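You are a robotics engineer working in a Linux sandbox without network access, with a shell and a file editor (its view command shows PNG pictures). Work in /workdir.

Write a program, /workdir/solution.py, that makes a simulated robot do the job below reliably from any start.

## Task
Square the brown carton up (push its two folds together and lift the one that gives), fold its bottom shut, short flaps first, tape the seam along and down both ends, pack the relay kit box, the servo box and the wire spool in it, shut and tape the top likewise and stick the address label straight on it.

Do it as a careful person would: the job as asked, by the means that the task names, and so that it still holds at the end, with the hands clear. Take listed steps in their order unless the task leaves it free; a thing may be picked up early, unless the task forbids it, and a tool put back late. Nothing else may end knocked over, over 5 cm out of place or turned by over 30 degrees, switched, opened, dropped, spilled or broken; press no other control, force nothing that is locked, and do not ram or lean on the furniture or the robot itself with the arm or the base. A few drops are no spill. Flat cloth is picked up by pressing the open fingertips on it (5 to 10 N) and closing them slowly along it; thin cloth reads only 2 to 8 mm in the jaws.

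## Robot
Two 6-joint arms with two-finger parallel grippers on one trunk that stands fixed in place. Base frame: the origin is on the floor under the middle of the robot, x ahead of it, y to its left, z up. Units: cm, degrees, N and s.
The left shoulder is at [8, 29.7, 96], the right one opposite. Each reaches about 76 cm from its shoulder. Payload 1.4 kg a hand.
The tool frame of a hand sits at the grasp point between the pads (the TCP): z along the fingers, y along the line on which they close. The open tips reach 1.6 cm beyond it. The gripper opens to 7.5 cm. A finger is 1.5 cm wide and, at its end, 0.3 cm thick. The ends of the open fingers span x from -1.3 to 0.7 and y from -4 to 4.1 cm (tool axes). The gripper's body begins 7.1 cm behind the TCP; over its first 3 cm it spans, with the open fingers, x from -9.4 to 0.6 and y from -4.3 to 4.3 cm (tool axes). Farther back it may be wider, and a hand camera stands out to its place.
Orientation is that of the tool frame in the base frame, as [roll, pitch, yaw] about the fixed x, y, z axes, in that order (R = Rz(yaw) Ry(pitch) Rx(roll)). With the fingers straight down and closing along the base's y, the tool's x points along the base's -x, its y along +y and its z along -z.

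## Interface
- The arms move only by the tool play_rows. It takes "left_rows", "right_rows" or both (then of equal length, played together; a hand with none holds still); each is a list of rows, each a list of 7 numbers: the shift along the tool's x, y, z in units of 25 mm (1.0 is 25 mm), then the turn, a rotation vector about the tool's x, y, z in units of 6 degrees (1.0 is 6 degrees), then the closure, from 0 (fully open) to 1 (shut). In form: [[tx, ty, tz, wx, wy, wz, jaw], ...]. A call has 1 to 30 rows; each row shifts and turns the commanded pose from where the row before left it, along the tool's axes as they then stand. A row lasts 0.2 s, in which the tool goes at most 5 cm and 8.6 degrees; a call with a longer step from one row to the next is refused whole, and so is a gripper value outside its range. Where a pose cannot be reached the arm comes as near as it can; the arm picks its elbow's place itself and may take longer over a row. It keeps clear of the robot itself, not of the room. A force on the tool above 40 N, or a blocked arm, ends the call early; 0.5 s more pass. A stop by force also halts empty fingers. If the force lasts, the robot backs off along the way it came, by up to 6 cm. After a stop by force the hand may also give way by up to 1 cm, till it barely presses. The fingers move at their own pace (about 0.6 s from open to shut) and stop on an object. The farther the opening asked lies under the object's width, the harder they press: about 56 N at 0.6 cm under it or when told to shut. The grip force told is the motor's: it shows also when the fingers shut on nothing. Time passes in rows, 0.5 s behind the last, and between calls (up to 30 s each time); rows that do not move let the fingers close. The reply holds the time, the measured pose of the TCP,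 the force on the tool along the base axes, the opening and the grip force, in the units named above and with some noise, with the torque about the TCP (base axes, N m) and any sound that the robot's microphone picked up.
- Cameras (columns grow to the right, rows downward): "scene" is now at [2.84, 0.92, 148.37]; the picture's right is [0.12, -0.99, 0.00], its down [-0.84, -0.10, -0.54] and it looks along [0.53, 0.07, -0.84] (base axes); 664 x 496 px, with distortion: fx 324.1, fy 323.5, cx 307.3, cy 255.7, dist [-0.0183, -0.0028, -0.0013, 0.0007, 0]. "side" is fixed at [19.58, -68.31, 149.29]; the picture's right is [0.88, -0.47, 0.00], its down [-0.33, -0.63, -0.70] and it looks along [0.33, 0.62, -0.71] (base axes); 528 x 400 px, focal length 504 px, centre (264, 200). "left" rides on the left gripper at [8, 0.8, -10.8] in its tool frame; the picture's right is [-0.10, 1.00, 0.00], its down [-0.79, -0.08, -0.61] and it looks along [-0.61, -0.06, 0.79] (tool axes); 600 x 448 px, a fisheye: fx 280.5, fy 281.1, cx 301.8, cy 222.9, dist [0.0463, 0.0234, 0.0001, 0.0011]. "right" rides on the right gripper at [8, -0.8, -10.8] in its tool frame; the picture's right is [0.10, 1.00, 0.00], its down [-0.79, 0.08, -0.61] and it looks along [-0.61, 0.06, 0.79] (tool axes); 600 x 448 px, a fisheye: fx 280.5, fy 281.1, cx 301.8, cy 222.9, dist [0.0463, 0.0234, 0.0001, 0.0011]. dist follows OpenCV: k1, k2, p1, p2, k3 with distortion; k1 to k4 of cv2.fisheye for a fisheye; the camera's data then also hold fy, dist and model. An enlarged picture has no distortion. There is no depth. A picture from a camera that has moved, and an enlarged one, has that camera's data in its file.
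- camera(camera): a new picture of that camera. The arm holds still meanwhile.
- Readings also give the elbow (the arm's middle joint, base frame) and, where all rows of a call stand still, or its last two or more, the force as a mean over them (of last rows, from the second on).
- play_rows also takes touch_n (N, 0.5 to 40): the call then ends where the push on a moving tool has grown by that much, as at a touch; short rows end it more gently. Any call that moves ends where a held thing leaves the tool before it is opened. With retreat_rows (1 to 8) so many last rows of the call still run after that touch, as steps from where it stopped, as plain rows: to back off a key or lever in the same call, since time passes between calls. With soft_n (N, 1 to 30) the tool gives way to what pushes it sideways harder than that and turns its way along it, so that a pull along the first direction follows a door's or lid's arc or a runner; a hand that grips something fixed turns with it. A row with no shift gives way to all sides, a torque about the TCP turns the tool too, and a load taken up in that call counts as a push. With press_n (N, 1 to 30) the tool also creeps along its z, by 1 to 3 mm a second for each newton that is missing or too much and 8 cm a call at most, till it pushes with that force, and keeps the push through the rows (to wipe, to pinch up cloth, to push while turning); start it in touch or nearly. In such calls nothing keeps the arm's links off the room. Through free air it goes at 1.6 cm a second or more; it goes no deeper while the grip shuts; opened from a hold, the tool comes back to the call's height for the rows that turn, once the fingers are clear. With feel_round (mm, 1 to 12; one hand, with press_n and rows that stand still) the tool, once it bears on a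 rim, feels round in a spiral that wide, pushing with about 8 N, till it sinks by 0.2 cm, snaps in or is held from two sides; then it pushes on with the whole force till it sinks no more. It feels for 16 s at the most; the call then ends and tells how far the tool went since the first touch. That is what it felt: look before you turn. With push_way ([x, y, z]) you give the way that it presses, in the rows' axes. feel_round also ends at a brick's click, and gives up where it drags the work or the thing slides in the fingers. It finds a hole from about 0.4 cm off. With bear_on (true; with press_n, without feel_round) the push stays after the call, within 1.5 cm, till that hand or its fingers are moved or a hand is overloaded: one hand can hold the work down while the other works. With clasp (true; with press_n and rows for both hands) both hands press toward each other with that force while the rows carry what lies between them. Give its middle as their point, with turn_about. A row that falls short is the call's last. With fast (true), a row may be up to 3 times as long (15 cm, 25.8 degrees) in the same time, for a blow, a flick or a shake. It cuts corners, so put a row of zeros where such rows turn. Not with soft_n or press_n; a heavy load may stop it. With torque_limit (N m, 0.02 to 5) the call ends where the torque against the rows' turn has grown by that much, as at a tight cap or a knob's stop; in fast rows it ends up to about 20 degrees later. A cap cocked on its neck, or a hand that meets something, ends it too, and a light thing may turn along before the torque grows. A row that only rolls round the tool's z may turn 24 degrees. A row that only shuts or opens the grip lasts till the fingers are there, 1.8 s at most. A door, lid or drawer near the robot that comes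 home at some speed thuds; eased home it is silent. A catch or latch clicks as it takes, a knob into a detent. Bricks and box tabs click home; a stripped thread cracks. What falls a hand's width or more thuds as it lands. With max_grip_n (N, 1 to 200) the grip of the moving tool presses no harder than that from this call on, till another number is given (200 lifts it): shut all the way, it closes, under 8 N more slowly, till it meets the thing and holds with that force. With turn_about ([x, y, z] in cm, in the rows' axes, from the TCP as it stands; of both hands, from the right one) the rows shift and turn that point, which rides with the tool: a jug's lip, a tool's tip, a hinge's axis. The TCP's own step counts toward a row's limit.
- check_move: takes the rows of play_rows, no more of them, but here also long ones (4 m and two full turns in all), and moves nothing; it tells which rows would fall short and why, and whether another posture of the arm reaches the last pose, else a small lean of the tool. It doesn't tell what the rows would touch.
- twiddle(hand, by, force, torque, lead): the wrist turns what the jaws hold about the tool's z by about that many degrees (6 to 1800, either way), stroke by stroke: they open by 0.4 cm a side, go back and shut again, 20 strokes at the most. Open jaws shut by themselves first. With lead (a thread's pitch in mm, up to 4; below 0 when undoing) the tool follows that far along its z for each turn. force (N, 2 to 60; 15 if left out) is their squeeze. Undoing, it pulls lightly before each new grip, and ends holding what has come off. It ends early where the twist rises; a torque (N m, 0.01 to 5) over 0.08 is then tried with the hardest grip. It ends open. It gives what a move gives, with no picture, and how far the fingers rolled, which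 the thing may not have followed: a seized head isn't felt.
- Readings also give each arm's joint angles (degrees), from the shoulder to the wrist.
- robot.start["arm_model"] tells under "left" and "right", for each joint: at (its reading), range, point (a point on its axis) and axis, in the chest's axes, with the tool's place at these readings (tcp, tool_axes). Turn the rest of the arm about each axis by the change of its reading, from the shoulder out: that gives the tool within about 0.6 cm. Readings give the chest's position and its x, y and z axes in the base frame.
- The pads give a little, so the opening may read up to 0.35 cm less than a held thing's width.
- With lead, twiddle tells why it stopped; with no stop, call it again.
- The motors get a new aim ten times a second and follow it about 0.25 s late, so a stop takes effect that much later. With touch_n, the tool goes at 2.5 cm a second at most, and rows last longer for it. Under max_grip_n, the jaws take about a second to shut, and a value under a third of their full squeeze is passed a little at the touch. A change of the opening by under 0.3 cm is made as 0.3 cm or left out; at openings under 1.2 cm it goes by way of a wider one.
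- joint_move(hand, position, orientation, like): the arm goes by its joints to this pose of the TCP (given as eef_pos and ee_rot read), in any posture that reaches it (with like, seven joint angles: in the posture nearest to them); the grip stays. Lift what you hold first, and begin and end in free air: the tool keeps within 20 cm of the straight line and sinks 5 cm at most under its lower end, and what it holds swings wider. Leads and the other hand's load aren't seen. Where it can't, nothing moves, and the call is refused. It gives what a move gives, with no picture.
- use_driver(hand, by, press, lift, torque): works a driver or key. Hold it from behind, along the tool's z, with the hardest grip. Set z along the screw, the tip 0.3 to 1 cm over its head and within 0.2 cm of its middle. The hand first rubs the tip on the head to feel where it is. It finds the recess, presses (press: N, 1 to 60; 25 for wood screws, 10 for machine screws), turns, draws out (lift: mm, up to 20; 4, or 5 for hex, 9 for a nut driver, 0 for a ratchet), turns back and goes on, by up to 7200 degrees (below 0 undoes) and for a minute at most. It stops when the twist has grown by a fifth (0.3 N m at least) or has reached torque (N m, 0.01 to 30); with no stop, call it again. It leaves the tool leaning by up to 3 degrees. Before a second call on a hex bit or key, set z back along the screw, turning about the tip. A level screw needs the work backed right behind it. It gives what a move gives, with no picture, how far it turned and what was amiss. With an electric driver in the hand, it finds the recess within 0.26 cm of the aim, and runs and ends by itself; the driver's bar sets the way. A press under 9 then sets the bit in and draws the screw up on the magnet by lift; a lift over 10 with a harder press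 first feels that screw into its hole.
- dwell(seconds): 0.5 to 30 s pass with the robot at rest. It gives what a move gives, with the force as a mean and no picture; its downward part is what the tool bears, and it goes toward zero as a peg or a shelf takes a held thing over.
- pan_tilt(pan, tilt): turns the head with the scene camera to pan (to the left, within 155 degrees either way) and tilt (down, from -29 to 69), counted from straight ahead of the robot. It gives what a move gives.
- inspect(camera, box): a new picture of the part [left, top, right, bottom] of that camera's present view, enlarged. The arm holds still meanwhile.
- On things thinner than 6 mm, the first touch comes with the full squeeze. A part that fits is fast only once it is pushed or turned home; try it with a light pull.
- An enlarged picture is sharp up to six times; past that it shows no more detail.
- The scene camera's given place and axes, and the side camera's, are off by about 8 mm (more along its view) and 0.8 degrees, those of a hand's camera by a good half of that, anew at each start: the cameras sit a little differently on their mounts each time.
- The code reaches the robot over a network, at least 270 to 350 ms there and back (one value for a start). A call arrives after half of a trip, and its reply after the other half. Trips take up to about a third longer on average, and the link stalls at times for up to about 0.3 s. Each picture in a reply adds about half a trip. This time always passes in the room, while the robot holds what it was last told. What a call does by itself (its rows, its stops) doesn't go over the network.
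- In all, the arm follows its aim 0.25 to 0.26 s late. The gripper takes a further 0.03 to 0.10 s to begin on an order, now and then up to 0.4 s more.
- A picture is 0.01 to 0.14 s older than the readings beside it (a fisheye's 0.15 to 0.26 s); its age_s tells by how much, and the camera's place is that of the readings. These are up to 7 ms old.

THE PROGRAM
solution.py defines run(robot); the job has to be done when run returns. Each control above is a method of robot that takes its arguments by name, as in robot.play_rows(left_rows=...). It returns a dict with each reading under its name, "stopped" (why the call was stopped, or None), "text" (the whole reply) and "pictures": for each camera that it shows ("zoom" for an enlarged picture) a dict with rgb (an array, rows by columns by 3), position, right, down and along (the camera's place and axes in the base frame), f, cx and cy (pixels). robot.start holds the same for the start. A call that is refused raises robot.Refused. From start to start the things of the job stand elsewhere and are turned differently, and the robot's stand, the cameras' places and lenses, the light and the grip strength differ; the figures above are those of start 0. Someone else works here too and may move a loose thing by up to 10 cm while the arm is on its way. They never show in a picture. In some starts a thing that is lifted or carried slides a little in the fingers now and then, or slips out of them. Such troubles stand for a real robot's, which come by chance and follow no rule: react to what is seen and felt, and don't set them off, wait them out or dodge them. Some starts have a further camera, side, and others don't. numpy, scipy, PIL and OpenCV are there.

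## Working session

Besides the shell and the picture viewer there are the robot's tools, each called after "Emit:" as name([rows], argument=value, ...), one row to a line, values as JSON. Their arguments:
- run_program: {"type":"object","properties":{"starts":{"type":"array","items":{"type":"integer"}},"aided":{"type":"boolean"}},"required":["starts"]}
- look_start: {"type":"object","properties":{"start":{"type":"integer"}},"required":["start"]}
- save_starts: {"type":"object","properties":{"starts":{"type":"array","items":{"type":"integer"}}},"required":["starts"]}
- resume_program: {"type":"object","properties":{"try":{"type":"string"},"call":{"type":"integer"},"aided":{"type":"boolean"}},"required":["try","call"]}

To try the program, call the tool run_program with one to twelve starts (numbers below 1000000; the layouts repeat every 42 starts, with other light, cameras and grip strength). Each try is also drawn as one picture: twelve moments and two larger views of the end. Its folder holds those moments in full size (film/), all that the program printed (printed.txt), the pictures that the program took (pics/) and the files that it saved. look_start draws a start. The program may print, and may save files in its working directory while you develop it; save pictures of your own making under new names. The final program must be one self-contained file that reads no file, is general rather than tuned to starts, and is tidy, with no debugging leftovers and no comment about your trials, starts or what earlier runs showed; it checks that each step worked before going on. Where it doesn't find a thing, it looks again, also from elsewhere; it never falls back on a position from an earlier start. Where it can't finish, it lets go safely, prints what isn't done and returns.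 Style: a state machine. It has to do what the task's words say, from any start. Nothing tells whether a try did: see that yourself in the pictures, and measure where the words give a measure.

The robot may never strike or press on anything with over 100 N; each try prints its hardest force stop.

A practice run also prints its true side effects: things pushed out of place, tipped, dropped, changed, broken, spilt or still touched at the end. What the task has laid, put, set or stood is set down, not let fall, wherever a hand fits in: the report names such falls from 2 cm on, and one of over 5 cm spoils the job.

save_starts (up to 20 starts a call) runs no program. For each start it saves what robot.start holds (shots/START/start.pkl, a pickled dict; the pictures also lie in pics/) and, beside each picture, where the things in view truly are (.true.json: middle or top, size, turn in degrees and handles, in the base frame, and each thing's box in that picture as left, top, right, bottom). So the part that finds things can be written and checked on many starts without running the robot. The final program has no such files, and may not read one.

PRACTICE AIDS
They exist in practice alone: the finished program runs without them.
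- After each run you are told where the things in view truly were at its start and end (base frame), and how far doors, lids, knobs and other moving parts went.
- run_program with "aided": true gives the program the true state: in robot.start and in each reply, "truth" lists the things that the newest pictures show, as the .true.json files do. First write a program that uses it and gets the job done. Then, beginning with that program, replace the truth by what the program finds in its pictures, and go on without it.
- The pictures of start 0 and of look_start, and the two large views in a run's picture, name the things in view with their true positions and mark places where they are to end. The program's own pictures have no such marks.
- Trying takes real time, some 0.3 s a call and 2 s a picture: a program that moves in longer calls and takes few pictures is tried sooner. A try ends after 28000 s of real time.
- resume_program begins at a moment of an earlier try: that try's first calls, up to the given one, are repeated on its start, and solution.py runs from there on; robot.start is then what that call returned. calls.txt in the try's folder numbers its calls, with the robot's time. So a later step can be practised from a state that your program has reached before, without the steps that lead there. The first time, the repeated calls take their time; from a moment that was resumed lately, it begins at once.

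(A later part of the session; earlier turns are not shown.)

```bash
cd /workdir && cat src/h_plans.py
```

```text
# ---------------------------------------------------------------- planning the work on the carton

FLAP_BITE = 1.7                                         # the grasp point lies so far inside a flap's edge
FLAP_OPEN = 3.75, 6.5                                   # the jaws' opening for a flap of the standing and of the lying carton
PINCH_OPEN, PINCH_SHUT, PINCH_DEPTH = 7.2, 2.1, 3.0
WIDEST_CORNER, SAG = 135, 8
FOLD_HEIGHT = 0.87                                      # of the flat carton's fold that gives
SQUARING_HANDS = np.array([(-21, 0, 3, 1), (-24.5, -3, 7, 4), (21, 0, 3, 1), (24.5, -3, 7, 4)])       # beside the flat carton


def apply(R, v):
    return (R @ v[..., None])[..., 0]


def stations(room, carton, ideal, spread=30, beside=np.zeros((0, 4))):
    """Free places for the carton, those nearest to the ideal one first, with room if possible for some balls beside it."""
    x, y, off = grid(np.arange(29, 66, 3), np.arange(-36, 37, 3), np.arange(-spread, spread + 1, 10))
    course = ideal[2] + off + np.round(0.5 * (np.degrees(np.arctan2(y, x)) - heading(ideal)))
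    model, things = carton.but(place=vec(0, 0, 0)), room.boxes()[1:] + [PLATE]
    points, feet, hands = (part @ np.swapaxes(rz(course), 1, 2) + np.stack([x, y, 0 * x], -1)[:, None]
                           for part in (model.frame()[::3], model.feet(), beside[:, :3] + TABLE * Z))
    free = np.minimum(gap(np.insert(points, 3, 0, axis=-1), things), 3 * room.on_table(feet).min(-1) - 1.5)
    overhang = np.maximum(-room.on_table(points).min(-1), 0)
    cost = np.hypot(x - ideal[0], y - ideal[1]) / 4 + np.abs(off) / 10 + np.maximum(6 - free, 0) / 2 + overhang / 5
    if len(beside):
        cost += np.maximum(2 - gap(np.insert(hands, 3, beside[:, 3], axis=-1), things), 0)
    return [carton.but(place=vec(x[k], y[k], course[k])) for k in np.argsort(cost)[:300] if free[k] > 1.5]


def first_good(candidates, plan, good=1.0, patience=40):
    """The first candidate whose plan scores well, or else the best of those tried, with its plan."""
    best = None, None
    for count, candidate in enumerate(candidates):
        made = plan(candidate)
        if made and (not best[1] or made.score > best[1].score):
            best = candidate, made
        if best[1] and best[1].score >= good * (1 - count / patience):
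            break
    return best


def plan_sightings(room, flat, hand):
    """Poses, as unlike as can be, from which a hand's camera looks at the flat carton."""
    yaw, pitch, roll, distance = grid(range(-180, 180, 20), (35, 50, 65, 80), range(-180, 180, 30), (17, 25))
    R = pointing(yaw, pitch, roll)
    courses = Courses(hand, (flat.centre - R @ X - distance[:, None] * R[..., 2])[:, None], R[:, None], opening=7.5)
    plans = [plan for plan in courses.clear(room.boxes(), weight=0.4).ranked(len(R)) if plan.score > 1.7]
    q = courses.q[[plan.number for plan in plans], 0] * vec(1, 1, 1, 1, 1.5, 0.7)
    chosen = [np.argmin(q[:, 5])]
    for _ in range(6):
        chosen.append(np.linalg.norm(q[:, None] - q[chosen], axis=-1).min(-1).argmax())
    return [plans[k].poses[hand][0] for k in sorted(chosen, key=lambda k: q[k, 5])]


def fold_arc(flat, tip, angles):
    """The way of a fingertip that lifts the fold which gives, from where it touches."""
    angles = np.array(angles, float)[:, None]
    return tip[..., None, :] + (WIDTH + 0.2) * ((cos(angles) - 1) * flat.R[:, 0] + np.maximum(sin(angles) - 0.035, 0) * Z)


def plan_squaring(room, flat):
    """The left fingertip stands behind one fold while the right one pushes the other and lifts it."""
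    if room.room_round(flat.but(corner=105)) < 0.5 or PLATE.distance(flat.at(0, 0, DEPTH / 2 + FLAP)) < 8:
        return None
    courses = []
    for hand, tilts, opening in ((LEFT, (29, 33, 39), 0), (RIGHT, (22, 27, 33, 39), 1.3)):
        s = SIGN[hand]
        off, tilt, lean = grid((-3, -1.5, 0, 1.5, 3), tilts, range(0, 61, 10))
        R = (rz(flat.place[2] + 90) @ rx(-s * tilt) @ ry(-lean) @ DOWN)[:, None]
        tip = placed(np.stack([0 * off - s * (LENGTH + WIDTH + 3.6 + opening) / 2, off, 0 * off + 0.4], -1), flat.place)
        way = tip[:, None] + 0 * fold_arc(flat, tip, [0] * 5) if hand == LEFT else fold_arc(flat, tip, (0, 30, 60, 85, 115))
        cost = np.abs(off) / 10 + np.abs(tilt - 33) / 15 + np.abs(lean - 20) / 100
        courses.append(Courses(hand, way - R @ TIP, R, cost, opening).clear(room.boxes()[1:]).clear(room.boxes()[:1], part=BEYOND_FINGERS))
    return best_pair(*courses, count=4)


def plan_drag(room, flat, goal):
    """Two fingertips press on the flat carton and slide it toward a goal, turning it by 45 degrees at the most."""
    angle = wrap(goal.place[2] - flat.place[2])
    goal = flat.toward(goal.but(place=vec(*goal.place[:2], flat.place[2] + angle)), 1 / np.ceil(abs(angle) / 45 + 0.01))
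    course = [flat.toward(goal, share) for share in np.linspace(0, 1, 4)]
    if not room.lets_through(course):
        return None
    pairs = []
    for swing in (0, -25, 25):
        line = heading(flat.centre) / 2 + swing - (goal.place[2] - flat.place[2]) / 2
        courses = []
        for hand in HANDS:
            tips = np.array([c.centre + 9 * SIGN[hand] * rz(line + c.place[2] - flat.place[2]) @ Y for c in course])
            tips[:, 2] = TABLE + 1
            yaw, pitch = grid(range(-90, 91, 15), range(40, 91, 10))
            R = pointing(yaw, pitch)[:, None]
            courses.append(Courses(hand, tips - R @ TIP, R, (90 - pitch) / 100).clear(room.boxes(), part=BEYOND_FINGERS))
        pairs.append(best_pair(*courses, count=8))
    return top(pairs, goal)


def flap_courses(room, hand, carton, course, wall, lift, cost=0.0):
    """Ways to hold a flap while the carton goes through a course.

    The first and last poses are clear of the flap; the second has it between the jaws, before it bends."""
    off, lean, flip = grid(np.arange(-4.5, 4.6, 1.5) * (1.5 if wall in LONG else 1), range(-75, 76, 15), (0, 180))
    course = [carton, carton] + course + course[-1:]
    axes = np.array([c.axes[4 + wall] for c in course])
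    p = np.array([c.middles[4 + wall] for c in course]) + (FLAP / 2 - FLAP_BITE) * axes[..., 2]
    p[1] -= (0.3 * Z + 0.5 * axes[0, :, 2]) * bool(carton.tilt)
    p[0], p[-1] = p[1] + 4.5 * axes[0, :, 2], p[-1] + 4.3 * axes[-1, :, 2]
    p[3:-2, 2] += lift
    axes[:2] = axes[2]
    courses = Courses(hand, p + off[:, None, None] * axes[..., 0], axes @ (ry(lean) @ DOWN @ rz(flip))[:, None],
                      cost + np.abs(lean) / 150 + np.abs(off) / 20, np.r_[[FLAP_OPEN[bool(carton.tilt)]] * 2, [0.5] * (len(course) - 3), 3.4])
    for step in (2, len(course) // 2, -2):
        courses.clear(course[step].panels([4 + wall]), [step], BEYOND_FINGERS)
        courses.clear(course[step].panels(set(range(12)) - {4 + wall}), [step], slack=0.3)
    if carton.tilt:
        courses.clear(carton.panels(set(FLAPS) - {4 + wall}), [0, 1], slack=-1.5)
    return courses.clear(room.boxes())


def plan_carry(room, carton, goal):
    """One hand takes the standing carton by an open flap and turns or slides it to the goal."""
    course = [carton.toward(goal, share) for share in np.linspace(0, 1, 7)]
    if not room.lets_through(course):
        return None
    walls = [wall for wall in WALLS if carton.flaps[wall] < 30]
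    return top((flap_courses(room, hand, carton, course, wall, 0.2).best() for hand in HANDS for wall in walls), goal)


def plan_raising(room, tube, goal):
    """One hand lifts the lying carton by its upper flap, which bends up to meet the slanting hand.

    The carton hangs askew from that flap, so it lands on its near edge, short of the goal, and is then rocked upright."""
    landing = goal.but(tilt=SAG, place=goal.place - np.r_[2.7 * goal.R[:2, 1], 0])
    if room.footing(landing) < 1:
        return None
    plans = []
    for bend in (20, 30, 40, 50):
        course = [tube.toward(landing, share).but(tilt=tilt).folded([2], -SAG)
                  for share, tilt in ((0, 90 - bend + SAG), (0.25, 50), (0.5, 33), (0.8, 18), (1, SAG), (1, SAG))]
        course = [tube.folded([2], -bend), *course, goal]
        if room.lets_through(course):
            plans += [flap_courses(room, hand, tube, course, 2, vec(1, 3, 3, 3, 3, 0.3), (bend / 48) ** 2).best() for hand in HANDS]
    return top(plans, goal)


def plan_shear(room, carton, corner):
    """The hands hold opposite flaps and shear the tube to the given corner and back to square."""
    pairs = []
    for share in (0.5, 0, 1):
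        corners = np.r_[np.linspace(carton.corner, corner, 5), (corner + 90) / 2, 90]
        course = [carton.but(corner=c, place=carton.place - share * (c - carton.corner) * Z) for c in corners]
        if room.lets_through(course):
            pairs += [best_pair(flap_courses(room, LEFT, carton, course, wall, 0.1),
                                flap_courses(room, RIGHT, carton, course, (wall + 2) % 4, 0.1), 12, course[-1])
                      for wall in WALLS if carton.outward(wall)[1] > -0.3]
    return top(pairs)


def flap_arc(carton, wall, angles, radius):
    """Points on the outside of a flap at the given angles."""
    angles, out = np.array(angles, float)[:, None], carton.outward(wall)
    return carton.hinges[4 + wall] + radius * (cos(angles) * Z - sin(angles) * out) + 0.5 * (cos(angles) * out + sin(angles) * Z)


def facing_walls(carton, walls):
    """For each hand the wall that lies on its side."""
    order = sorted(walls, key=lambda wall: -(carton.outward(wall) @ rz(heading(carton.centre) / 2))[1])
    return dict(zip(HANDS, order))


def plan_short(room, carton):
    """Each open hand folds a short flap in with one finger, then pinches it against its wall."""
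    courses = []
    for hand, wall in facing_walls(carton, SHORT).items():
        off, lean, slant, flip = grid(np.arange(-4, 4.1, 1), range(-30, 31, 5), (0, 20, 40), (0, 180))
        frame, out, hinge = carton.axes[wall], carton.outward(wall), carton.hinges[4 + wall]
        pinch = hinge - ((PINCH_OPEN + PINCH_SHUT) / 2 - BOARD) * out
        inner = np.vstack([flap_arc(carton, wall, (-25, 10, 50, 90), 5.5), pinch - PINCH_DEPTH * Z, pinch + 3 * Z])
        R = frame @ rx(-slant[:, None] * vec(1, 1, 0.8, 0.3, 0, 0.3)) @ (ry(lean) @ DOWN @ rz(flip))[:, None]
        outer = R[..., 1] * np.sign(R[..., 1] @ out)[..., None]
        p = inner + PINCH_OPEN / 2 * outer - R @ TIP + off[:, None, None] * frame[:, 0]
        cost = np.abs(off) / 20 + np.abs(lean) / 100 + slant / 200
        courses.append(Courses(hand, p, R, cost, PINCH_OPEN).clear(carton.panels([0, 2, 4, 6]), weight=1.5).clear(room.boxes()))
    return best_pair(*courses, count=10)


LONG_ANGLES, LONG_RADIUS = (-30, 0, 25, 50, 75, 90), 6.0


def plan_long(room, carton):
    """Each closed hand folds a long flap down; the last pose stands against the wall below that flap."""
    courses = []
    for hand, wall in facing_walls(carton, LONG).items():
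        yaw, pitch, roll = grid(range(-180, 180, 15), range(30, 91, 10), range(-105, 106, 15))
        R = pointing(yaw, pitch, roll)[:, None]
        tips = np.vstack([flap_arc(carton, wall, LONG_ANGLES, LONG_RADIUS), flap_arc(carton, wall, [0], -0.3)])
        one = Courses(hand, tips - R @ TIP, R, np.abs(roll) / 500 + 1 + R[:, 0, :, 2] @ unit(carton.outward(wall) + Z))
        for step, angle in ((1, 0), (3, 50), (5, 90), (6, 0)):
            flap = carton.folded(LONG, angle).panels([4 + wall])
            one.clear(flap, [step], FINGERS, 3, 0.35).clear(flap, [step], BEYOND_FINGERS)
        beyond = Box(carton.centre - 11.5 * carton.outward(wall), [30, 10, 40], carton.R)
        courses.append(one.clear([beyond] + room.boxes() + carton.panels(WALLS), part=BEYOND_FINGERS))
    return best_pair(*courses, count=6)


def plan_clasp(room, carton, goal):
    """The fingertips clasp the short walls and carry the carton; the first and last poses stand off the walls."""
    course = [carton.toward(goal, share) for share in np.linspace(0, 1, 7)]
    if not room.lets_through(course):
        return None
    course = course[:1] * 2 + course + course[-1:] * 2
    frames, lift = np.array([c.R for c in course]), np.r_[0, 0, [1.5] * 7, 0, 0][:, None] * Z
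    courses = []
    for hand, wall in facing_walls(carton, SHORT).items():
        side = 2 - wall
        swing, slant, roll = grid(range(-180, 180, 15), (25, 35, 45, 55), range(-180, 180, 30))
        R = frames @ (rx(swing) @ pointing(90 + 90 * side, slant, roll))[:, None]
        off = side * (LENGTH / 2 + BOARD + np.r_[3, np.zeros(9), 3])
        p = np.array([c.at(x, 0, -1) for c, x in zip(course, off)]) + lift - R @ TIP
        one = Courses(hand, p, R, slant / 200).clear(room.boxes())
        for step in (1, 5, 9):
            one.clear([course[step].hull()], [step], BEYOND_FINGERS, slack=0.5)
        courses.append(one)
    return best_pair(*courses, count=6, goal=goal)


def plan_move(room, carton, goal):
    """Moves the standing carton by an open flap, or clasped when it has none."""
    return (plan_carry if carton.flaps[:4].min() < 30 else plan_clasp)(room, carton, goal)


def weakest(main, *others):
    """The main plan, scored by the worst of it and of the others, which are only made when needed."""
    for other in others:
        other = main and other()
        main = other and main._replace(score=min(main.score, other.score))
    return main
```

```bash
cd /workdir && cat src/h_tools.py
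```

```text
# ---------------------------------------------------------------- planning the work with the gun, the goods and the label

Grip = namedtuple('Grip', 'at R')                       # the tool's pose in the axes of the thing that it holds
WORK_GRIP = Grip(vec(2.9, 0, -0.2), pointing(180, 110))
ROLLER, GUN_MIDDLE, GUN_WEIGHT = vec(23.2, -4.57, 0), vec(12.1, 0.7, 0), 4.2
GUN_BALLS = np.array([(x, 0, 0, 2) for x in (-4.5, -1.5)] + [(12.9 + 3 * cos(a), 1.45 + 3 * sin(a), 0, 2.9) for a in range(0, 360, 60)]
                     + [(19.4, -2.4, 0, 2.6), (23.2, -4.6, 1.5, 1.3), (23.2, -4.6, -1.5, 1.3)])
FAR_WALL, FIRST_STRETCH, NEAR_WALL, CUTTING = 92, 78, 27, 56        # how steeply the gun points down
TAPE_DOWN = 4.8                                         # how far the roller runs down each end
GUN_COURSE = [(15.5, 5, FAR_WALL), (15.5, -TAPE_DOWN, FAR_WALL), (12, -TAPE_DOWN, FAR_WALL), (12, 1.2, FAR_WALL),
              (3, 1.2, FIRST_STRETCH), (-2, 1.2, 52), (-7, 1.2, NEAR_WALL), (-14, 0, NEAR_WALL),
              (-12, -TAPE_DOWN - 1, NEAR_WALL), (-12, -TAPE_DOWN - 1, CUTTING), (-16, -1, CUTTING), (-16, 6, CUTTING)]
SLOTS = {'relay kit box': vec(5.5, 4.2), 'servo box': vec(1.2, -4.3), SPOOL: vec(-2.9, 4.1)}
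LET_GO, GRASP_X = 0.9, 3.0
LABEL_BITE, LABEL_SIDE = 1.7, 2.6
LABEL_BALLS = np.array([(x, y, z, 2.5) for x in (-2, 2) for y, z in ((0, 4), (-1, 7), (-3, 10))])
LAYING = [(-1.8, 10, 22), (-1.8, 6, 22), (-3, 4, 24), (-3.7, 2, 26), (-3.95, 0.3, 28), (-3.95, 0.9, 28), (-8, 1.5, 28), (-14, 7, 28)]
PINNING = [(4, 5)] * 4 + [(4, 4), (4, 0.3), (4, 0.3), (1, 0.3)]


def in_tool(grip, points):
    """Points or balls of a held thing in the tool's axes."""
    return np.concatenate([(points[..., :3] - grip.at) @ grip.R, points[..., 3:]], -1)


def gun_grasp(place, grip, lift=0.0):
    return placed(grip.at + (GUN_HEIGHT + lift) * Z, place), rz(place[2]) @ grip.R


def backed(pose, distance):
    return pose[0] - distance * pose[1][..., 2], pose[1]


def laden(pose, grip, share=1.0):
    """The pose to command while the right hand bears a share of the gun's weight."""
    return pressing(RIGHT, pose, share * GUN_WEIGHT * Z, in_tool(grip, GUN_MIDDLE))


def one_course(hand, poses, cost=0.0, opening=0.0, load=()):
    return Courses(hand, np.array([[p for p, _ in poses]]), np.array([[R for _, R in poses]]), cost, opening, load)


def plan_gun_grasp(room, carton, place, grip):
    grasp = gun_grasp(place, grip)
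    poses = [backed(grasp, 7), grasp, gun_grasp(place, grip, 7)]
    return one_course(RIGHT, poses, opening=6).clear(room.boxes('gun') + [carton.hull()], part=BEYOND_FINGERS).best()


def plan_gun_move(room, carton, place, goal):
    """The right hand takes the lying gun, with its camera toward the tail, and lays it down elsewhere."""
    goal = vec(*goal[:2], place[2] + wrap(goal[2] - place[2]))
    boxes, plans = room.boxes('gun') + [carton.hull()], []
    for pitch in (90, 80, 70, 60, 50):
        grip = Grip(vec(2.6, 0, -0.3), pointing(0, pitch))
        carried = [gun_grasp(place + share * (goal - place), grip, 3) for share in np.linspace(0, 1, 5)]
        ends = gun_grasp(place, grip), gun_grasp(goal, grip)
        course = one_course(RIGHT, [backed(ends[0], 7), ends[0], *carried, ends[1], backed(ends[1], 7)],
                            (90 - pitch) / 80, 6, in_tool(grip, GUN_BALLS))
        plan = course.clear(boxes[1:], slice(1, -1)).best()
        plans.append(plan and plan._replace(goal=grip))
    return top(plans)


def plan_gun_parking(room, carton):
    """Where the gun is to lie: out of the carton's way, and so that the hand can take it the way it is used."""
    place = room.places['gun']
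    x, y, angle = grid((5, 0, -5, -10, -15), (10, 5, 0, -5, -10, -15), range(-110, 111, 10))
    rolls, turned = placed(ROLL, place) + np.c_[x, y, 0 * x] @ rz(room.edge[2]).T, rz(place[2] + angle)
    balls = rolls[:, None] + (GUN_BALLS[:, :3] - ROLL) @ np.swapaxes(turned, 1, 2)
    crowding = np.maximum(34 - np.linalg.norm(balls[..., :2] - TAPING_PLACE[:2], axis=-1).min(-1), 0)
    order = np.argsort(4 * np.hypot(x, y) + np.abs(angle) / 2 + 10 * crowding)
    goals = [np.r_[(rolls[k] - turned[k] @ ROLL)[:2], place[2] + angle[k]] for k in order if room.on_table(rolls[k]) > 7]

    def plan(goal):
        return weakest(plan_gun_grasp(room, carton, goal, WORK_GRIP), lambda: plan_gun_move(room, carton, place, goal))

    return first_good(goals, plan, 1.8, 500)[0]


def gun_pose(carton, x, y, z, steepness):
    """The tool's pose with the gun's roller at a point counted from the middle of the carton's top."""
    R = carton.R @ ry(steepness) @ rx(90) @ WORK_GRIP.R
    return carton.on_top(x, y, z) - R @ in_tool(WORK_GRIP, ROLLER), R


def plan_tape(room, carton):
    """The gun's course over the seam; the left hand first straddles the seam, then holds the carton at its side."""
    shut, boxes = carton.folded(WALLS, 90), room.boxes('gun')
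    gun = one_course(RIGHT, [gun_pose(shut, x, 0, z, e) for x, z, e in GUN_COURSE], 0, 2.2, in_tool(WORK_GRIP, GUN_BALLS))
    gun = gun.clear(boxes).best()
    if not gun:
        return None
    x, yaw, pitch = grid((-6.3, -7), range(15, 46, 5), range(25, 61, 5))
    R = (shut.R @ pointing(-yaw, pitch))[:, None]
    tips = shut.on_top(0, 0) + x[:, None, None] * shut.R[:, 0] + vec(7, 3, 0.3)[:, None] * Z
    straddle = Courses(LEFT, tips - R @ TIP, R, yaw / 150 + np.abs(pitch - 35) / 100, 7.5)
    straddle.clear(carton.folded(LONG, 50).panels([4, 6]), [0], BEYOND_FINGERS, slack=0.5)
    x, yaw, pitch, roll = grid((-6, -3, 0), range(40, 91, 10), range(20, 51, 5), range(-60, 1, 20))
    R = (shut.R @ pointing(-yaw, pitch, roll))[:, None]
    tips = shut.on_top(0, 6) + x[:, None, None] * shut.R[:, 0] + vec(3, 0.3)[:, None] * Z
    aside = Courses(LEFT, tips - R @ TIP, R, np.abs(pitch - 35) / 100)
    holds = []
    for courses, others in ((straddle, gun.balls[:5]), (aside, gun.balls[4:])):
        plans = courses.clear(boxes + [shut.hull()], part=BEYOND_FINGERS).ranked(40)
        apart = [ball_gap(plan.balls[-1], others).min() for plan in plans]
        holds.append(top(plan._replace(score=min(plan.score, room)) for plan, room in zip(plans, apart) if room > 0))
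    if all(holds):
        return Plan(min(gun.score, *[hold.score for hold in holds]), {LEFT: holds[0].poses[LEFT] + holds[1].poses[LEFT], **gun.poses})


def item_balls(name):
    half = ITEMS[name][1]
    if name == SPOOL:
        return np.array([(1.1 * cos(a), 1.1 * sin(a), 0, 1.6) for a in range(0, 360, 60)])
    return np.c_[CUBE[::2] * (half - half[2]) * vec(1, 1, 0), [half[2]] * 4]


def packed_boxes(carton):
    return [Box(carton.at(*place, FLOOR - DEPTH / 2 + ITEMS[name][1][2]), ITEMS[name][1], carton.R)
            for name, place in carton.contents.items()]


def item_grip(name, lean, spin=0, off=0.0):
    return Grip(rz(spin) @ vec(-off, 0, ITEMS[name][1][2] - 0.3), rz(spin) @ ry(lean) @ DOWN)


def grip_width(name, grip):
    return 2 * np.abs(grip.R[:, 1]) @ ITEMS[name][1]


def plan_pick(room, carton, name, hand, grip, place=None, tilts=(0, -10, 10)):
    """From above a thing down to it and up again; a hand that is a little tilted rights the thing as it grips."""
    place = room.places[name] if place is None else place
    yaw, tilt = grid(range(0, 360, 15) if name == SPOOL else place[2] + vec(0, 180), tilts)
    R = (rz(yaw) @ grip.R @ rx(tilt))[:, None]
    p = placed((ITEMS[name][1][2] + vec(0, 0, 5, 0)[:, None]) * Z, place) + (rz(yaw) @ grip.at)[:, None]
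    p -= vec(5, 0, 0, 2.5)[:, None] * R[..., 2]
    boxes = room.boxes(name) + (carton.panels() if carton else [])
    courses = Courses(hand, p, R, np.abs(tilt) / 15, 7.5)
    return courses.clear(boxes[1:], weight=1.5).clear(boxes[:1], part=BEYOND_FINGERS).best()


def slots_for(carton, name):
    """The places on the floor that are kept for a thing; the first thing packed settles which way round they lie."""
    first = next(iter(ITEMS))
    if name == first:
        return SLOTS[name] * np.array([(1, 1), (-1, 1)])
    slot = SLOTS[name] * np.where(carton.contents[first] < 0, -1, 1)
    return slot * np.array([(1, 1), (1 if name == SPOOL else -1, 1)])


def plan_put(room, carton, name, hand, grip):
    """From above the carton down to a slot on its floor.

    The hand leans back, so that its camera passes the flaps, and tilts off the wall, which its finger may nudge."""
    half = ITEMS[name][1]
    which, tilt, nod, drop, ahead = (a[:, None] for a in grid((0, 1), (14, 21, 28), (0, 7, 14), (0, 0.5), (-0.8, 0, 0.8)))
    x, y = np.moveaxis(slots_for(carton, name)[which.astype(int)], -1, 0)
    turned = carton.R @ rx(np.sign(y) * tilt) @ rz(90 + 90 * np.sign(x)) @ ry(nod)
    low = vec(DEPTH + FLAP + 2, 15, 12, 9, 5, FLOOR) + drop * vec(0, 0, 0, 0, 0, 1) - DEPTH / 2
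    local = np.stack([x + np.sign(x) * ahead * vec(1, 1, 1, 0.6, 0, 0), y - np.sign(y) * vec(1.9, 1.9, 1.9, 1.9, 1.1, 0.6),
                      low + np.abs(turned[..., 2, :]) @ half], -1)
    cost = nod / 60 + drop / 4 + np.abs(tilt - 18) / 40 + np.abs(ahead) / 20
    courses = Courses(hand, carton.centre + local @ carton.R.T + turned @ grip.at, turned @ grip.R,
                      cost[:, 0], 2 * half[1] + LET_GO, in_tool(grip, item_balls(name)))
    sides, ends = carton.panels([0, 2, 4, 6], 6), carton.panels([1, 3, 5, 7], 6)
    courses.clear(sides + ends, slice(4)).clear(ends, slice(4, 6), slack=0.5)
    courses.clear(sides, slice(4, 6), BEYOND_FINGERS).clear(sides, slice(4, 6), slack=1.2)
    return courses.clear(packed_boxes(carton), [5], weight=2, slack=0.2).clear(room.boxes(name)[1:]).best(1.5)


def packing_picks(room, carton, name, hand):
    """The picks whose grips may do for packing; their goals are those grips."""
    grips = [item_grip(name, lean, 0, GRASP_X - abs(SLOTS[name][0])) for lean in (20, 15, 10, 5, 0)]
    picks = [top([plan_pick(room, carton, name, hand, grip)], grip) for grip in grips]
    return [pick for pick in picks if pick and pick.score > 0.6]


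def plan_item(room, carton, name, hand):
    """The pick whose grip suits the putting down best."""
    return top(weakest(pick, lambda: plan_put(room, carton, name, hand, pick.goal)) for pick in packing_picks(room, carton, name, hand))


def plan_shift(room, carton, name, packer):
    """Takes a thing by any grip to a spot where it lies better for packing; the goal is that grip and that spot."""
    grips = [item_grip(name, lean, spin) for lean in range(-50, 31, 10) for spin in ((0, 90) if name == 'servo box' else (0,))]
    picks = [top([plan_pick(room, carton, name, hand, grip)], grip) for hand in HANDS for grip in grips]
    picks = sorted(filter(None, picks), key=lambda pick: grip_width(name, pick.goal) / 2 - pick.score - pick.goal.R[2, 0])[:4]
    radius, bearing, yaw = grid(range(26, 46, 4), range(-100, 101, 8), (90, 60, 120, 30, 150, 0))
    spots = np.c_[shoulder_base(packer)[:2] + radius[:, None] * rz(bearing)[:, :2, 0], bearing + yaw]
    balls = np.c_[spots[:, :2], TABLE + 2 + 0 * yaw, 5 + 0 * yaw]
    free = np.minimum(gap(balls[:, None], room.boxes(name)[1:] + [carton.hull(), PLATE]), room.on_table(balls[:, :3]) - 4)
    cost = np.abs(radius - 35) / 4 + np.abs(yaw - 90) / 40 - np.minimum(free, 6)
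    cost += np.linalg.norm(spots[:, :2] - room.places[name][:2], axis=1) / 10

    def plan(spot):
        again = plan_pick(room, carton, name, packer, item_grip(name, 10), spot, [0])
        return again and top(top([weakest(pick, lambda: again, lambda: plan_pick(room, carton, name, *pick.poses, pick.goal, spot, [0]))],
                                 (pick.goal, spot)) for pick in picks)

    return picks and first_good([spots[k] for k in np.argsort(cost) if free[k] > 0.5], plan, min(1.2, picks[0].score), 150)[1]


def plan_peel(room, carton, roll):
    """The left hand takes the label by its free end and lifts it off the feeder."""
    place, pitch = room.places['label'], vec(22, 27, 32, 17)
    R = pointing(place[2], pitch, roll)[:, None]
    way = np.array([(-5.5, 0, 1.5), (-2.7, 0, 0), (0, 0, 0), (-1, 0, 1), (-4, 0, 4), (-7, 0, 9)])
    tips = placed(way + vec(LABEL_BITE - LABEL[0], 0, FEED_HEIGHT - 0.2), place)
    courses = Courses(LEFT, tips - R @ TIP, R, np.abs(pitch - 22) / 30, 5)
    return courses.clear(room.boxes() + [carton.hull()], part=BEYOND_FINGERS).best()


def plan_stick(room, carton, roll):
    """The left hand lays the label along the carton's top, where the right fingertip pins it."""
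    boxes, plans = room.boxes() + [carton.hull()], []
    yaw, pitch = grid(range(-30, 121, 15), range(35, 81, 15))
    R = pointing(yaw, pitch)[:, None]
    for y in (LABEL_SIDE, -LABEL_SIDE):
        lay = one_course(LEFT, [tip_at(carton.on_top(x, y, z), carton.R @ pointing(0, slope, roll)) for x, z, slope in LAYING], 0, 1.2)
        tips = np.array([carton.on_top(x, y, z) for x, z in PINNING])
        pin = Courses(RIGHT, tips - R @ TIP, R, (80 - pitch) / 200)
        plans.append(best_pair(*[courses.clear(boxes, part=BEYOND_FINGERS) for courses in (lay, pin)], 12))
    return top(plans)


def plan_label(room, carton):
    """The peeling whose grip suits the sticking best; the goal is the hand's roll."""
    return top(top([weakest(plan_peel(room, carton, roll), lambda: plan_stick(room, carton, roll))], roll) for roll in (90, -90))
```

```bash
cd /workdir && cat src/j_worker.py
```

```text
# ---------------------------------------------------------------- what all steps share

RAISED = vec(0, -10, 60, 35, 90, 0)                     # joint angles that leave the table in view
FINDERS = {'gun': find_gun, 'label': find_label, **{name: lambda shot, name=name: find_item(shot, name) for name in ITEMS}}
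Held = namedtuple('Held', 'name grip place')            # the place is where it can be set down


class Worker:
    """Looks at the carton and the things, moves the carton, and takes up and sets down things."""

    def __init__(self, robot):
        self.robot, self.room, self.carton, self.held = robot, Room(), None, {}
        self.gun_home, self.doubted = None, np.zeros(3)
        self.arms = Arms(robot, lambda: self.room.boxes() + (self.carton.panels() if self.carton else []))
        self.eyes = Eyes(robot, self.arms)

    def raise_arms(self, *hands):
        goals = {hand: forward(hand, RAISED)[2:] for hand in hands or HANDS}
        far = {hand: goal for hand, goal in goals.items() if np.linalg.norm(goal[0] - self.arms.aim[hand][0]) > 3}
        if far:
            self.arms.travel(far)
        for hand in goals:
            self.arms.resettle(hand)

    def look(self, *guesses, refolded=False):
        """Finds how the carton stands, close to a guess if it can, else by a search of the table; returns the picture."""
        guesses = guesses or (self.carton,)
        for attempt in range(4):
            centre = guesses[0].centre
            fit = CartonFit(self.eyes.close_up(centre, 24), centre)
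            seen = max((fit.best(guess, guess.loose_flaps(refolded)) for guess in guesses), key=fit.score)
            if fit.doubt(seen) < 0.2 and np.linalg.norm(seen.centre - centre) < 6:
                self.carton = seen
                return fit.shot
            self.raise_arms()
            pan = heading(centre) + (0, 25, -25, 0)[attempt]
            guesses = (seen,) if fit.doubt(seen) < 0.2 else find_carton(self.eyes.turn_head(pan, 57), self.carton) or guesses
        raise Failed('the carton is not to be made out')

    def still_there(self):
        """Looks again when the hands have come near, as the carton may have been moved meanwhile."""
        before = self.carton
        fit = CartonFit(self.eyes.close_up(before.centre, 24), before.centre)
        seen = fit.best(before, rigid=True)
        if np.abs(seen.points - before.points)[WALLS].max() > 1.3 and fit.score(seen) > fit.score(before) + 15:
            self.carton = seen
            raise Moved('the carton has been moved')

    def views(self):
        """Pictures of the table from one side to the other, first wide and then enlarged."""
        for pan in (0, 40, -40, 70, -70):
            yield self.eyes.turn_head(pan, 57)
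        for x, y in ((32, 20), (56, 16), (44, -14), (46, -46), (26, 46), (60, 44), (18, -50)):
            yield self.eyes.close_up(vec(x, y, TABLE), 23)

    def find(self, name):
        """Looks for a thing where it was last seen, then all round; behind the carton it counts as being where it was."""
        self.raise_arms()
        finder, last = FINDERS[name], self.room.places.get(name)

        def closely(rough):
            return finder(self.eyes.close_up(placed(ROLL * 0.7 if name == 'gun' else 3 * Z, rough), 19 if name == 'gun' else 14))

        place = None if last is None else closely(last)
        hidden = last is not None and self.eyes.view.hides(self.carton.hull(), placed(3 * Z, last))
        if place is None:
            rough = first_found(map(finder, islice(self.views(), 2 if hidden else None)))
            if rough is None and not hidden:
                raise Failed('the %s is not to be seen' % name)
            place = last if rough is None else first_found((closely(rough), rough))
        self.room.places[name] = place

    def close_look(self, hand, name):
        """How far a thing lies from where it is thought to be, as the hand above it sees it."""
        place = self.room.places[name]
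        seen = find_near(self.eyes.from_hand(hand), name, place)
        off = np.zeros(3) if seen is None else seen - place
        if seen is None or np.linalg.norm(off[:2]) > 2.5 or abs(off[2]) > 20:
            doubted, self.doubted = self.doubted, place
            if np.linalg.norm(doubted[:2] - place[:2]) > 1:
                raise Moved('the %s is not where it was' % name)
        return off * (X + Y)

    # -- moving the carton

    def approach(self, plan, jaw):
        self.arms.travel({hand: poses[0] for hand, poses in plan.poses.items()}, jaw)
        self.still_there()

    def play(self, plan, steps, **options):
        return self.arms.follow([{hand: poses[k] for hand, poses in plan.poses.items()} for k in steps], **options)

    def by_flaps(self, plan, pause=None, seconds=0):
        """Takes hold of flaps, goes through the plan and lets go."""
        hands, count, before = list(plan.poses), len(next(iter(plan.poses.values()))), self.carton
        self.approach(plan, 1 - FLAP_OPEN[bool(before.tilt)] / 7.5)
        self.play(plan, [1], step=1.2)
        if before.tilt:
            self.arms.grip(hands, 0.7)
            self.play(plan, [2], step=0.5, jaws=dict.fromkeys(hands, 0.82), jaws_over=(0, 0.6))
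        held = self.arms.grip(hands, 1) > 0.1
        if held:
            self.play(plan, range(2, pause or count - 1), step=1.5)
            if pause:
                self.arms.wait(seconds)
                self.play(plan, range(pause, count - 1), step=1.5)
            self.carton = plan.goal
        self.arms.grip(hands, 0.55)
        self.play(plan, [-1 if held else 0], step=1.5)
        self.raise_arms(*hands)
        self.look(*((self.carton, before) if before.tilt else ()))
        if not held:
            raise Failed('the flap was missed')

    def by_clasp(self, plan):
        """Carries the carton between the fingertips."""
        self.approach(plan, 1)
        self.play(plan, [1], step=0.6)
        courses = [{hand: poses[k] for hand, poses in plan.poses.items()} for k in range(1, len(plan.poses[LEFT]) - 1)]
        force = 9 if self.carton.flaps[4:].min() > 80 or self.carton.flaps[:4].min() > 80 else 4
        self.arms.follow([{hand: pressing(hand, pose, force * unit(poses[OTHER[hand]][0] - pose[0])) for hand, pose in poses.items()}
                          for poses in courses], step=1)
        self.carton = plan.goal
        self.play(plan, [-2, -1], step=0.6)
        self.raise_arms()
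        self.look()

    def bring(self, ideal, plan, good=1.0, spread=30):
        """Takes the standing carton to a place where `plan` can be done, if it isn't at one, and returns that plan."""
        for attempt in range(4):
            self.carton = self.carton.facing(ideal[2])
            made = plan(self.carton)
            if attempt == 3 or made and made.score >= good:
                break
            _, way = first_good(stations(self.room, self.carton, ideal, spread),
                                lambda goal: weakest(plan_move(self.room, self.carton, goal), lambda: plan(goal)), good + 0.4)
            if not way and not made:
                halfway = self.carton.toward(self.carton.but(place=ideal), 0.5)
                _, way = first_good(stations(self.room, self.carton, halfway.place, 10), lambda goal: plan_move(self.room, self.carton, goal))
            if not way or made and made.score > way.score - 0.3:
                break
            (self.by_flaps if len(way.poses) == 1 else self.by_clasp)(way)
            good = min(good, way.score / 2)
        if not made:
            raise Failed('there is no room to work on the carton')
        return made

    # -- taking up and setting down

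    def take_up(self, hand, name, grip, poses, width):
        """Goes down through the first two poses and shuts the jaws on a thing of that width."""
        arms = self.arms
        arms.travel({hand: poses[0]}, 0.2 if name == 'gun' else 0)
        off = self.close_look(hand, name)
        arms.line(hand, *[(p + off, R) for p, R in poses[:2]], step=1)
        if abs(arms.grip([hand], 1) - width) > 0.7:
            arms.grip([hand], 0)
            arms.line(hand, poses[0], step=1.5)
            raise Failed('the %s was missed' % name)
        self.held[hand] = Held(name, grip, self.room.places.pop(name) + off)
        arms.load[hand] = in_tool(grip, GUN_BALLS + vec(0, 0, 0, 1.5) if name == 'gun' else item_balls(name))

    def let_go(self, hand, opening):
        self.arms.grip([hand], max(0, 1 - opening / 7.5))
        self.arms.load[hand] = ()
        return self.held.pop(hand)

    def check_hold(self, hand):
        if self.arms.opening(hand) < 1:
            raise Failed('the %s has slipped from the hand' % self.let_go(hand, 7.5).name)

    def take_gun(self, grip):
        place = self.room.places['gun']
        grasp = gun_grasp(place, grip)
        self.take_up(RIGHT, 'gun', grip, [backed(grasp, 7), grasp], 2 * HANDLE[1])
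        self.gun_home = place if self.gun_home is None else self.gun_home
        self.arms.line(RIGHT, laden(gun_grasp(self.held[RIGHT].place, grip, 3), grip), step=0.7)

    def lay_gun(self, place):
        """Lowers the gun from just above a place, until the table bears it, and lets go."""
        grip = self.held[RIGHT].grip
        self.arms.line(RIGHT, laden(gun_grasp(place, grip, 2.5), grip), step=1)
        self.check_hold(RIGHT)
        self.arms.line(RIGHT, laden(gun_grasp(place, grip), grip, 0.5), gun_grasp(place, grip, -0.2), step=0.4)
        self.let_go(RIGHT, 6)
        self.room.places['gun'] = place
        self.arms.line(RIGHT, backed(gun_grasp(place, grip), 7), step=1.5)

    def move_gun(self, goal):
        plan = plan_gun_move(self.room, self.carton, self.room.places['gun'], goal)
        if not plan:
            raise Failed('there is no room to move the gun')
        self.take_gun(plan.goal)
        self.arms.line(RIGHT, *[laden(pose, plan.goal) for pose in plan.poses[RIGHT][2:-2]], step=1.2)
        self.lay_gun(goal)
        self.find('gun')

    def set_down(self, hand, place=None):
        """Sets down what a hand holds, at a place or else where it was taken from."""
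        name, grip, home = self.held[hand]
        place = home if place is None else place
        if name == 'gun':
            self.arms.travel({RIGHT: laden(gun_grasp(place, grip, 7), grip)})
            self.lay_gun(place)
        else:
            plan = plan_pick(self.room, self.carton, name, hand, grip, place)
            if not plan:
                raise Failed('there is no room to set the %s down' % name)
            self.arms.travel({hand: plan.poses[hand][2]})
            self.check_hold(hand)
            self.arms.line(hand, plan.poses[hand][1], step=0.7)
            self.let_go(hand, 7.5)
            self.room.places[name] = place
            self.arms.line(hand, plan.poses[hand][0], step=1.5)

    def recover(self):
        """Takes the push off the work, lifts the hands, sets down what they hold and looks at the carton."""
        arms = self.arms
        low = {hand: arms.pose(hand) for hand in HANDS if arms.point(hand)[2] < TABLE + 24}
        if RIGHT in low and RIGHT in self.held and self.held[RIGHT].name == 'gun':
            low[RIGHT] = laden(low[RIGHT], self.held[RIGHT].grip)
        if low:
            on_flaps = {hand: 0.7 for hand in low if 0.15 < arms.opening(hand) < 0.6}
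            arms.follow([low], step=0.7, jaws=on_flaps)
            arms.follow([{hand: (p + 7 * Z, R) for hand, (p, R) in low.items()}], step=1)
        for hand in list(self.held):
            self.check_hold(hand)
            self.set_down(hand)
        self.raise_arms()
        if self.carton:
            self.look(refolded=True)


class Stroke:
    """Runs the gun's roller over the carton: x counts toward its far end and z from its top."""

    def __init__(self, arms, eyes, carton):
        self.arms, self.eyes, self.carton = arms, eyes, carton
        self.side, self.aside, self.heard = 0.0, 0.0, ''        # aside: how far the roller is beside its reading

    def roller(self):
        return self.arms.point(RIGHT, in_tool(WORK_GRIP, ROLLER))

    def sight(self):
        """Sees by how much the roller is off the seam beyond what the arm's readings tell."""
        off = find_roller(self.eyes.close_up(self.roller(), 14), self.roller(), self.arms.pose(RIGHT)[1] @ WORK_GRIP.R[2])
        if off is not None:
            self.step_aside(self.aside - off @ self.carton.R[:, 1])

    def step_aside(self, by):
        self.side, self.aside = self.side + by, self.aside - by

    def command(self, x, z, steepness, push=(0, 0)):
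        pose = laden(gun_pose(self.carton, x, self.side, z, steepness), WORK_GRIP)
        return pressing(RIGHT, pose, self.carton.R @ vec(push[0], 0, push[1]), in_tool(WORK_GRIP, ROLLER))

    def go(self, x, z, steepness, push=(0, 0), step=0.5):
        """Goes there, pushing along x and z with so many newtons, and returns the x and z that it got to."""
        if not self.arms.line(RIGHT, self.command(x, z, steepness, push), step=step):
            raise Failed('the gun is held up')
        self.heard += ''.join(re.findall('heard:.*', self.arms.reply['text']))
        x, y, z = (self.roller() - self.carton.on_top(0, 0)) @ self.carton.R
        self.side = np.clip(self.side - 0.35 * np.clip(y + self.aside, -1, 1), -4, 4)
        return x, z

    def up_far_end(self):
        """Rolls up the far wall, lifts over its edge and starts along the top; returns the height of the top."""
        for push, shift in ((7, 0), (9, 1.3), (9, -2.6)):
            self.step_aside(shift)
            self.go(15, -TAPE_DOWN, FAR_WALL, step=1)
            self.go(14, -TAPE_DOWN, FAR_WALL)
            x, _ = self.go(12, -TAPE_DOWN, FAR_WALL, (-push, 0))
            wall, _ = self.go(x, -1.4, FAR_WALL, (-push, 0))
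            if 'rip' in self.heard:
                break
        else:
            raise Failed('the tape does not stick')
        self.go(wall, -0.3, FAR_WALL, (-5, 0))
        self.go(wall, 0.3, FAR_WALL, (-3, 0))
        self.go(wall + 1, 0.6, FAR_WALL)
        self.go(wall + 1, 2.9, FAR_WALL)
        x, _ = self.go(wall - 0.9, 2.9, FAR_WALL)
        _, z = self.go(2 * wall - 2.2 - x, 1, FAR_WALL - 2, (0, -3))
        z = self.along([wall - 1.6, wall - 3.2], [FAR_WALL - 3, FAR_WALL - 6], z)
        self.sight()
        return self.along((5, 3), (82, FIRST_STRETCH), z)

    def along(self, places, slopes, z):
        """Rolls along the top, each step pressing anew from the height that it has found."""
        for x, steepness in zip(places, slopes):
            _, z = self.go(x, z, steepness, (0, -8), 0.7)
        return z

    def down_near_end(self, z):
        level, edge = self.along(np.linspace(1, -7, 5), np.linspace(FIRST_STRETCH, NEAR_WALL, 6)[1:], z), -7
        for along in np.arange(-8, -16, -0.5):
            x, z = self.go(along, level, NEAR_WALL, (0, -8 if along > -10 else -7))
            edge = x if z > level - 0.25 else edge
            if z < level - 0.8:
                break
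        for push, shift in ((7, 0), (9, 1.3), (9, -2.6)):
            self.step_aside(shift)
            self.go(edge - 2.4, level - 2.6, NEAR_WALL)
            self.heard = ''
            wall, _ = self.go(edge - 1.6, level - 2.8, NEAR_WALL, (push, 0))
            self.go(wall, level - 1.5 - TAPE_DOWN, NEAR_WALL, (push, 0))
            if 'rip' in self.heard:
                break
        stuck = 'rip' in self.heard
        for steepness in (40, 48, CUTTING, CUTTING + 8):
            if self.heard.rfind('snap') <= self.heard.rfind('rip'):
                self.go(wall, level - 1.5 - TAPE_DOWN, steepness, (5, 0))
        for x, z, steepness in GUN_COURSE[-2:]:
            self.go(x, z, steepness, step=1)
        return stuck and self.heard.rfind('snap') > self.heard.rfind('rip')
```

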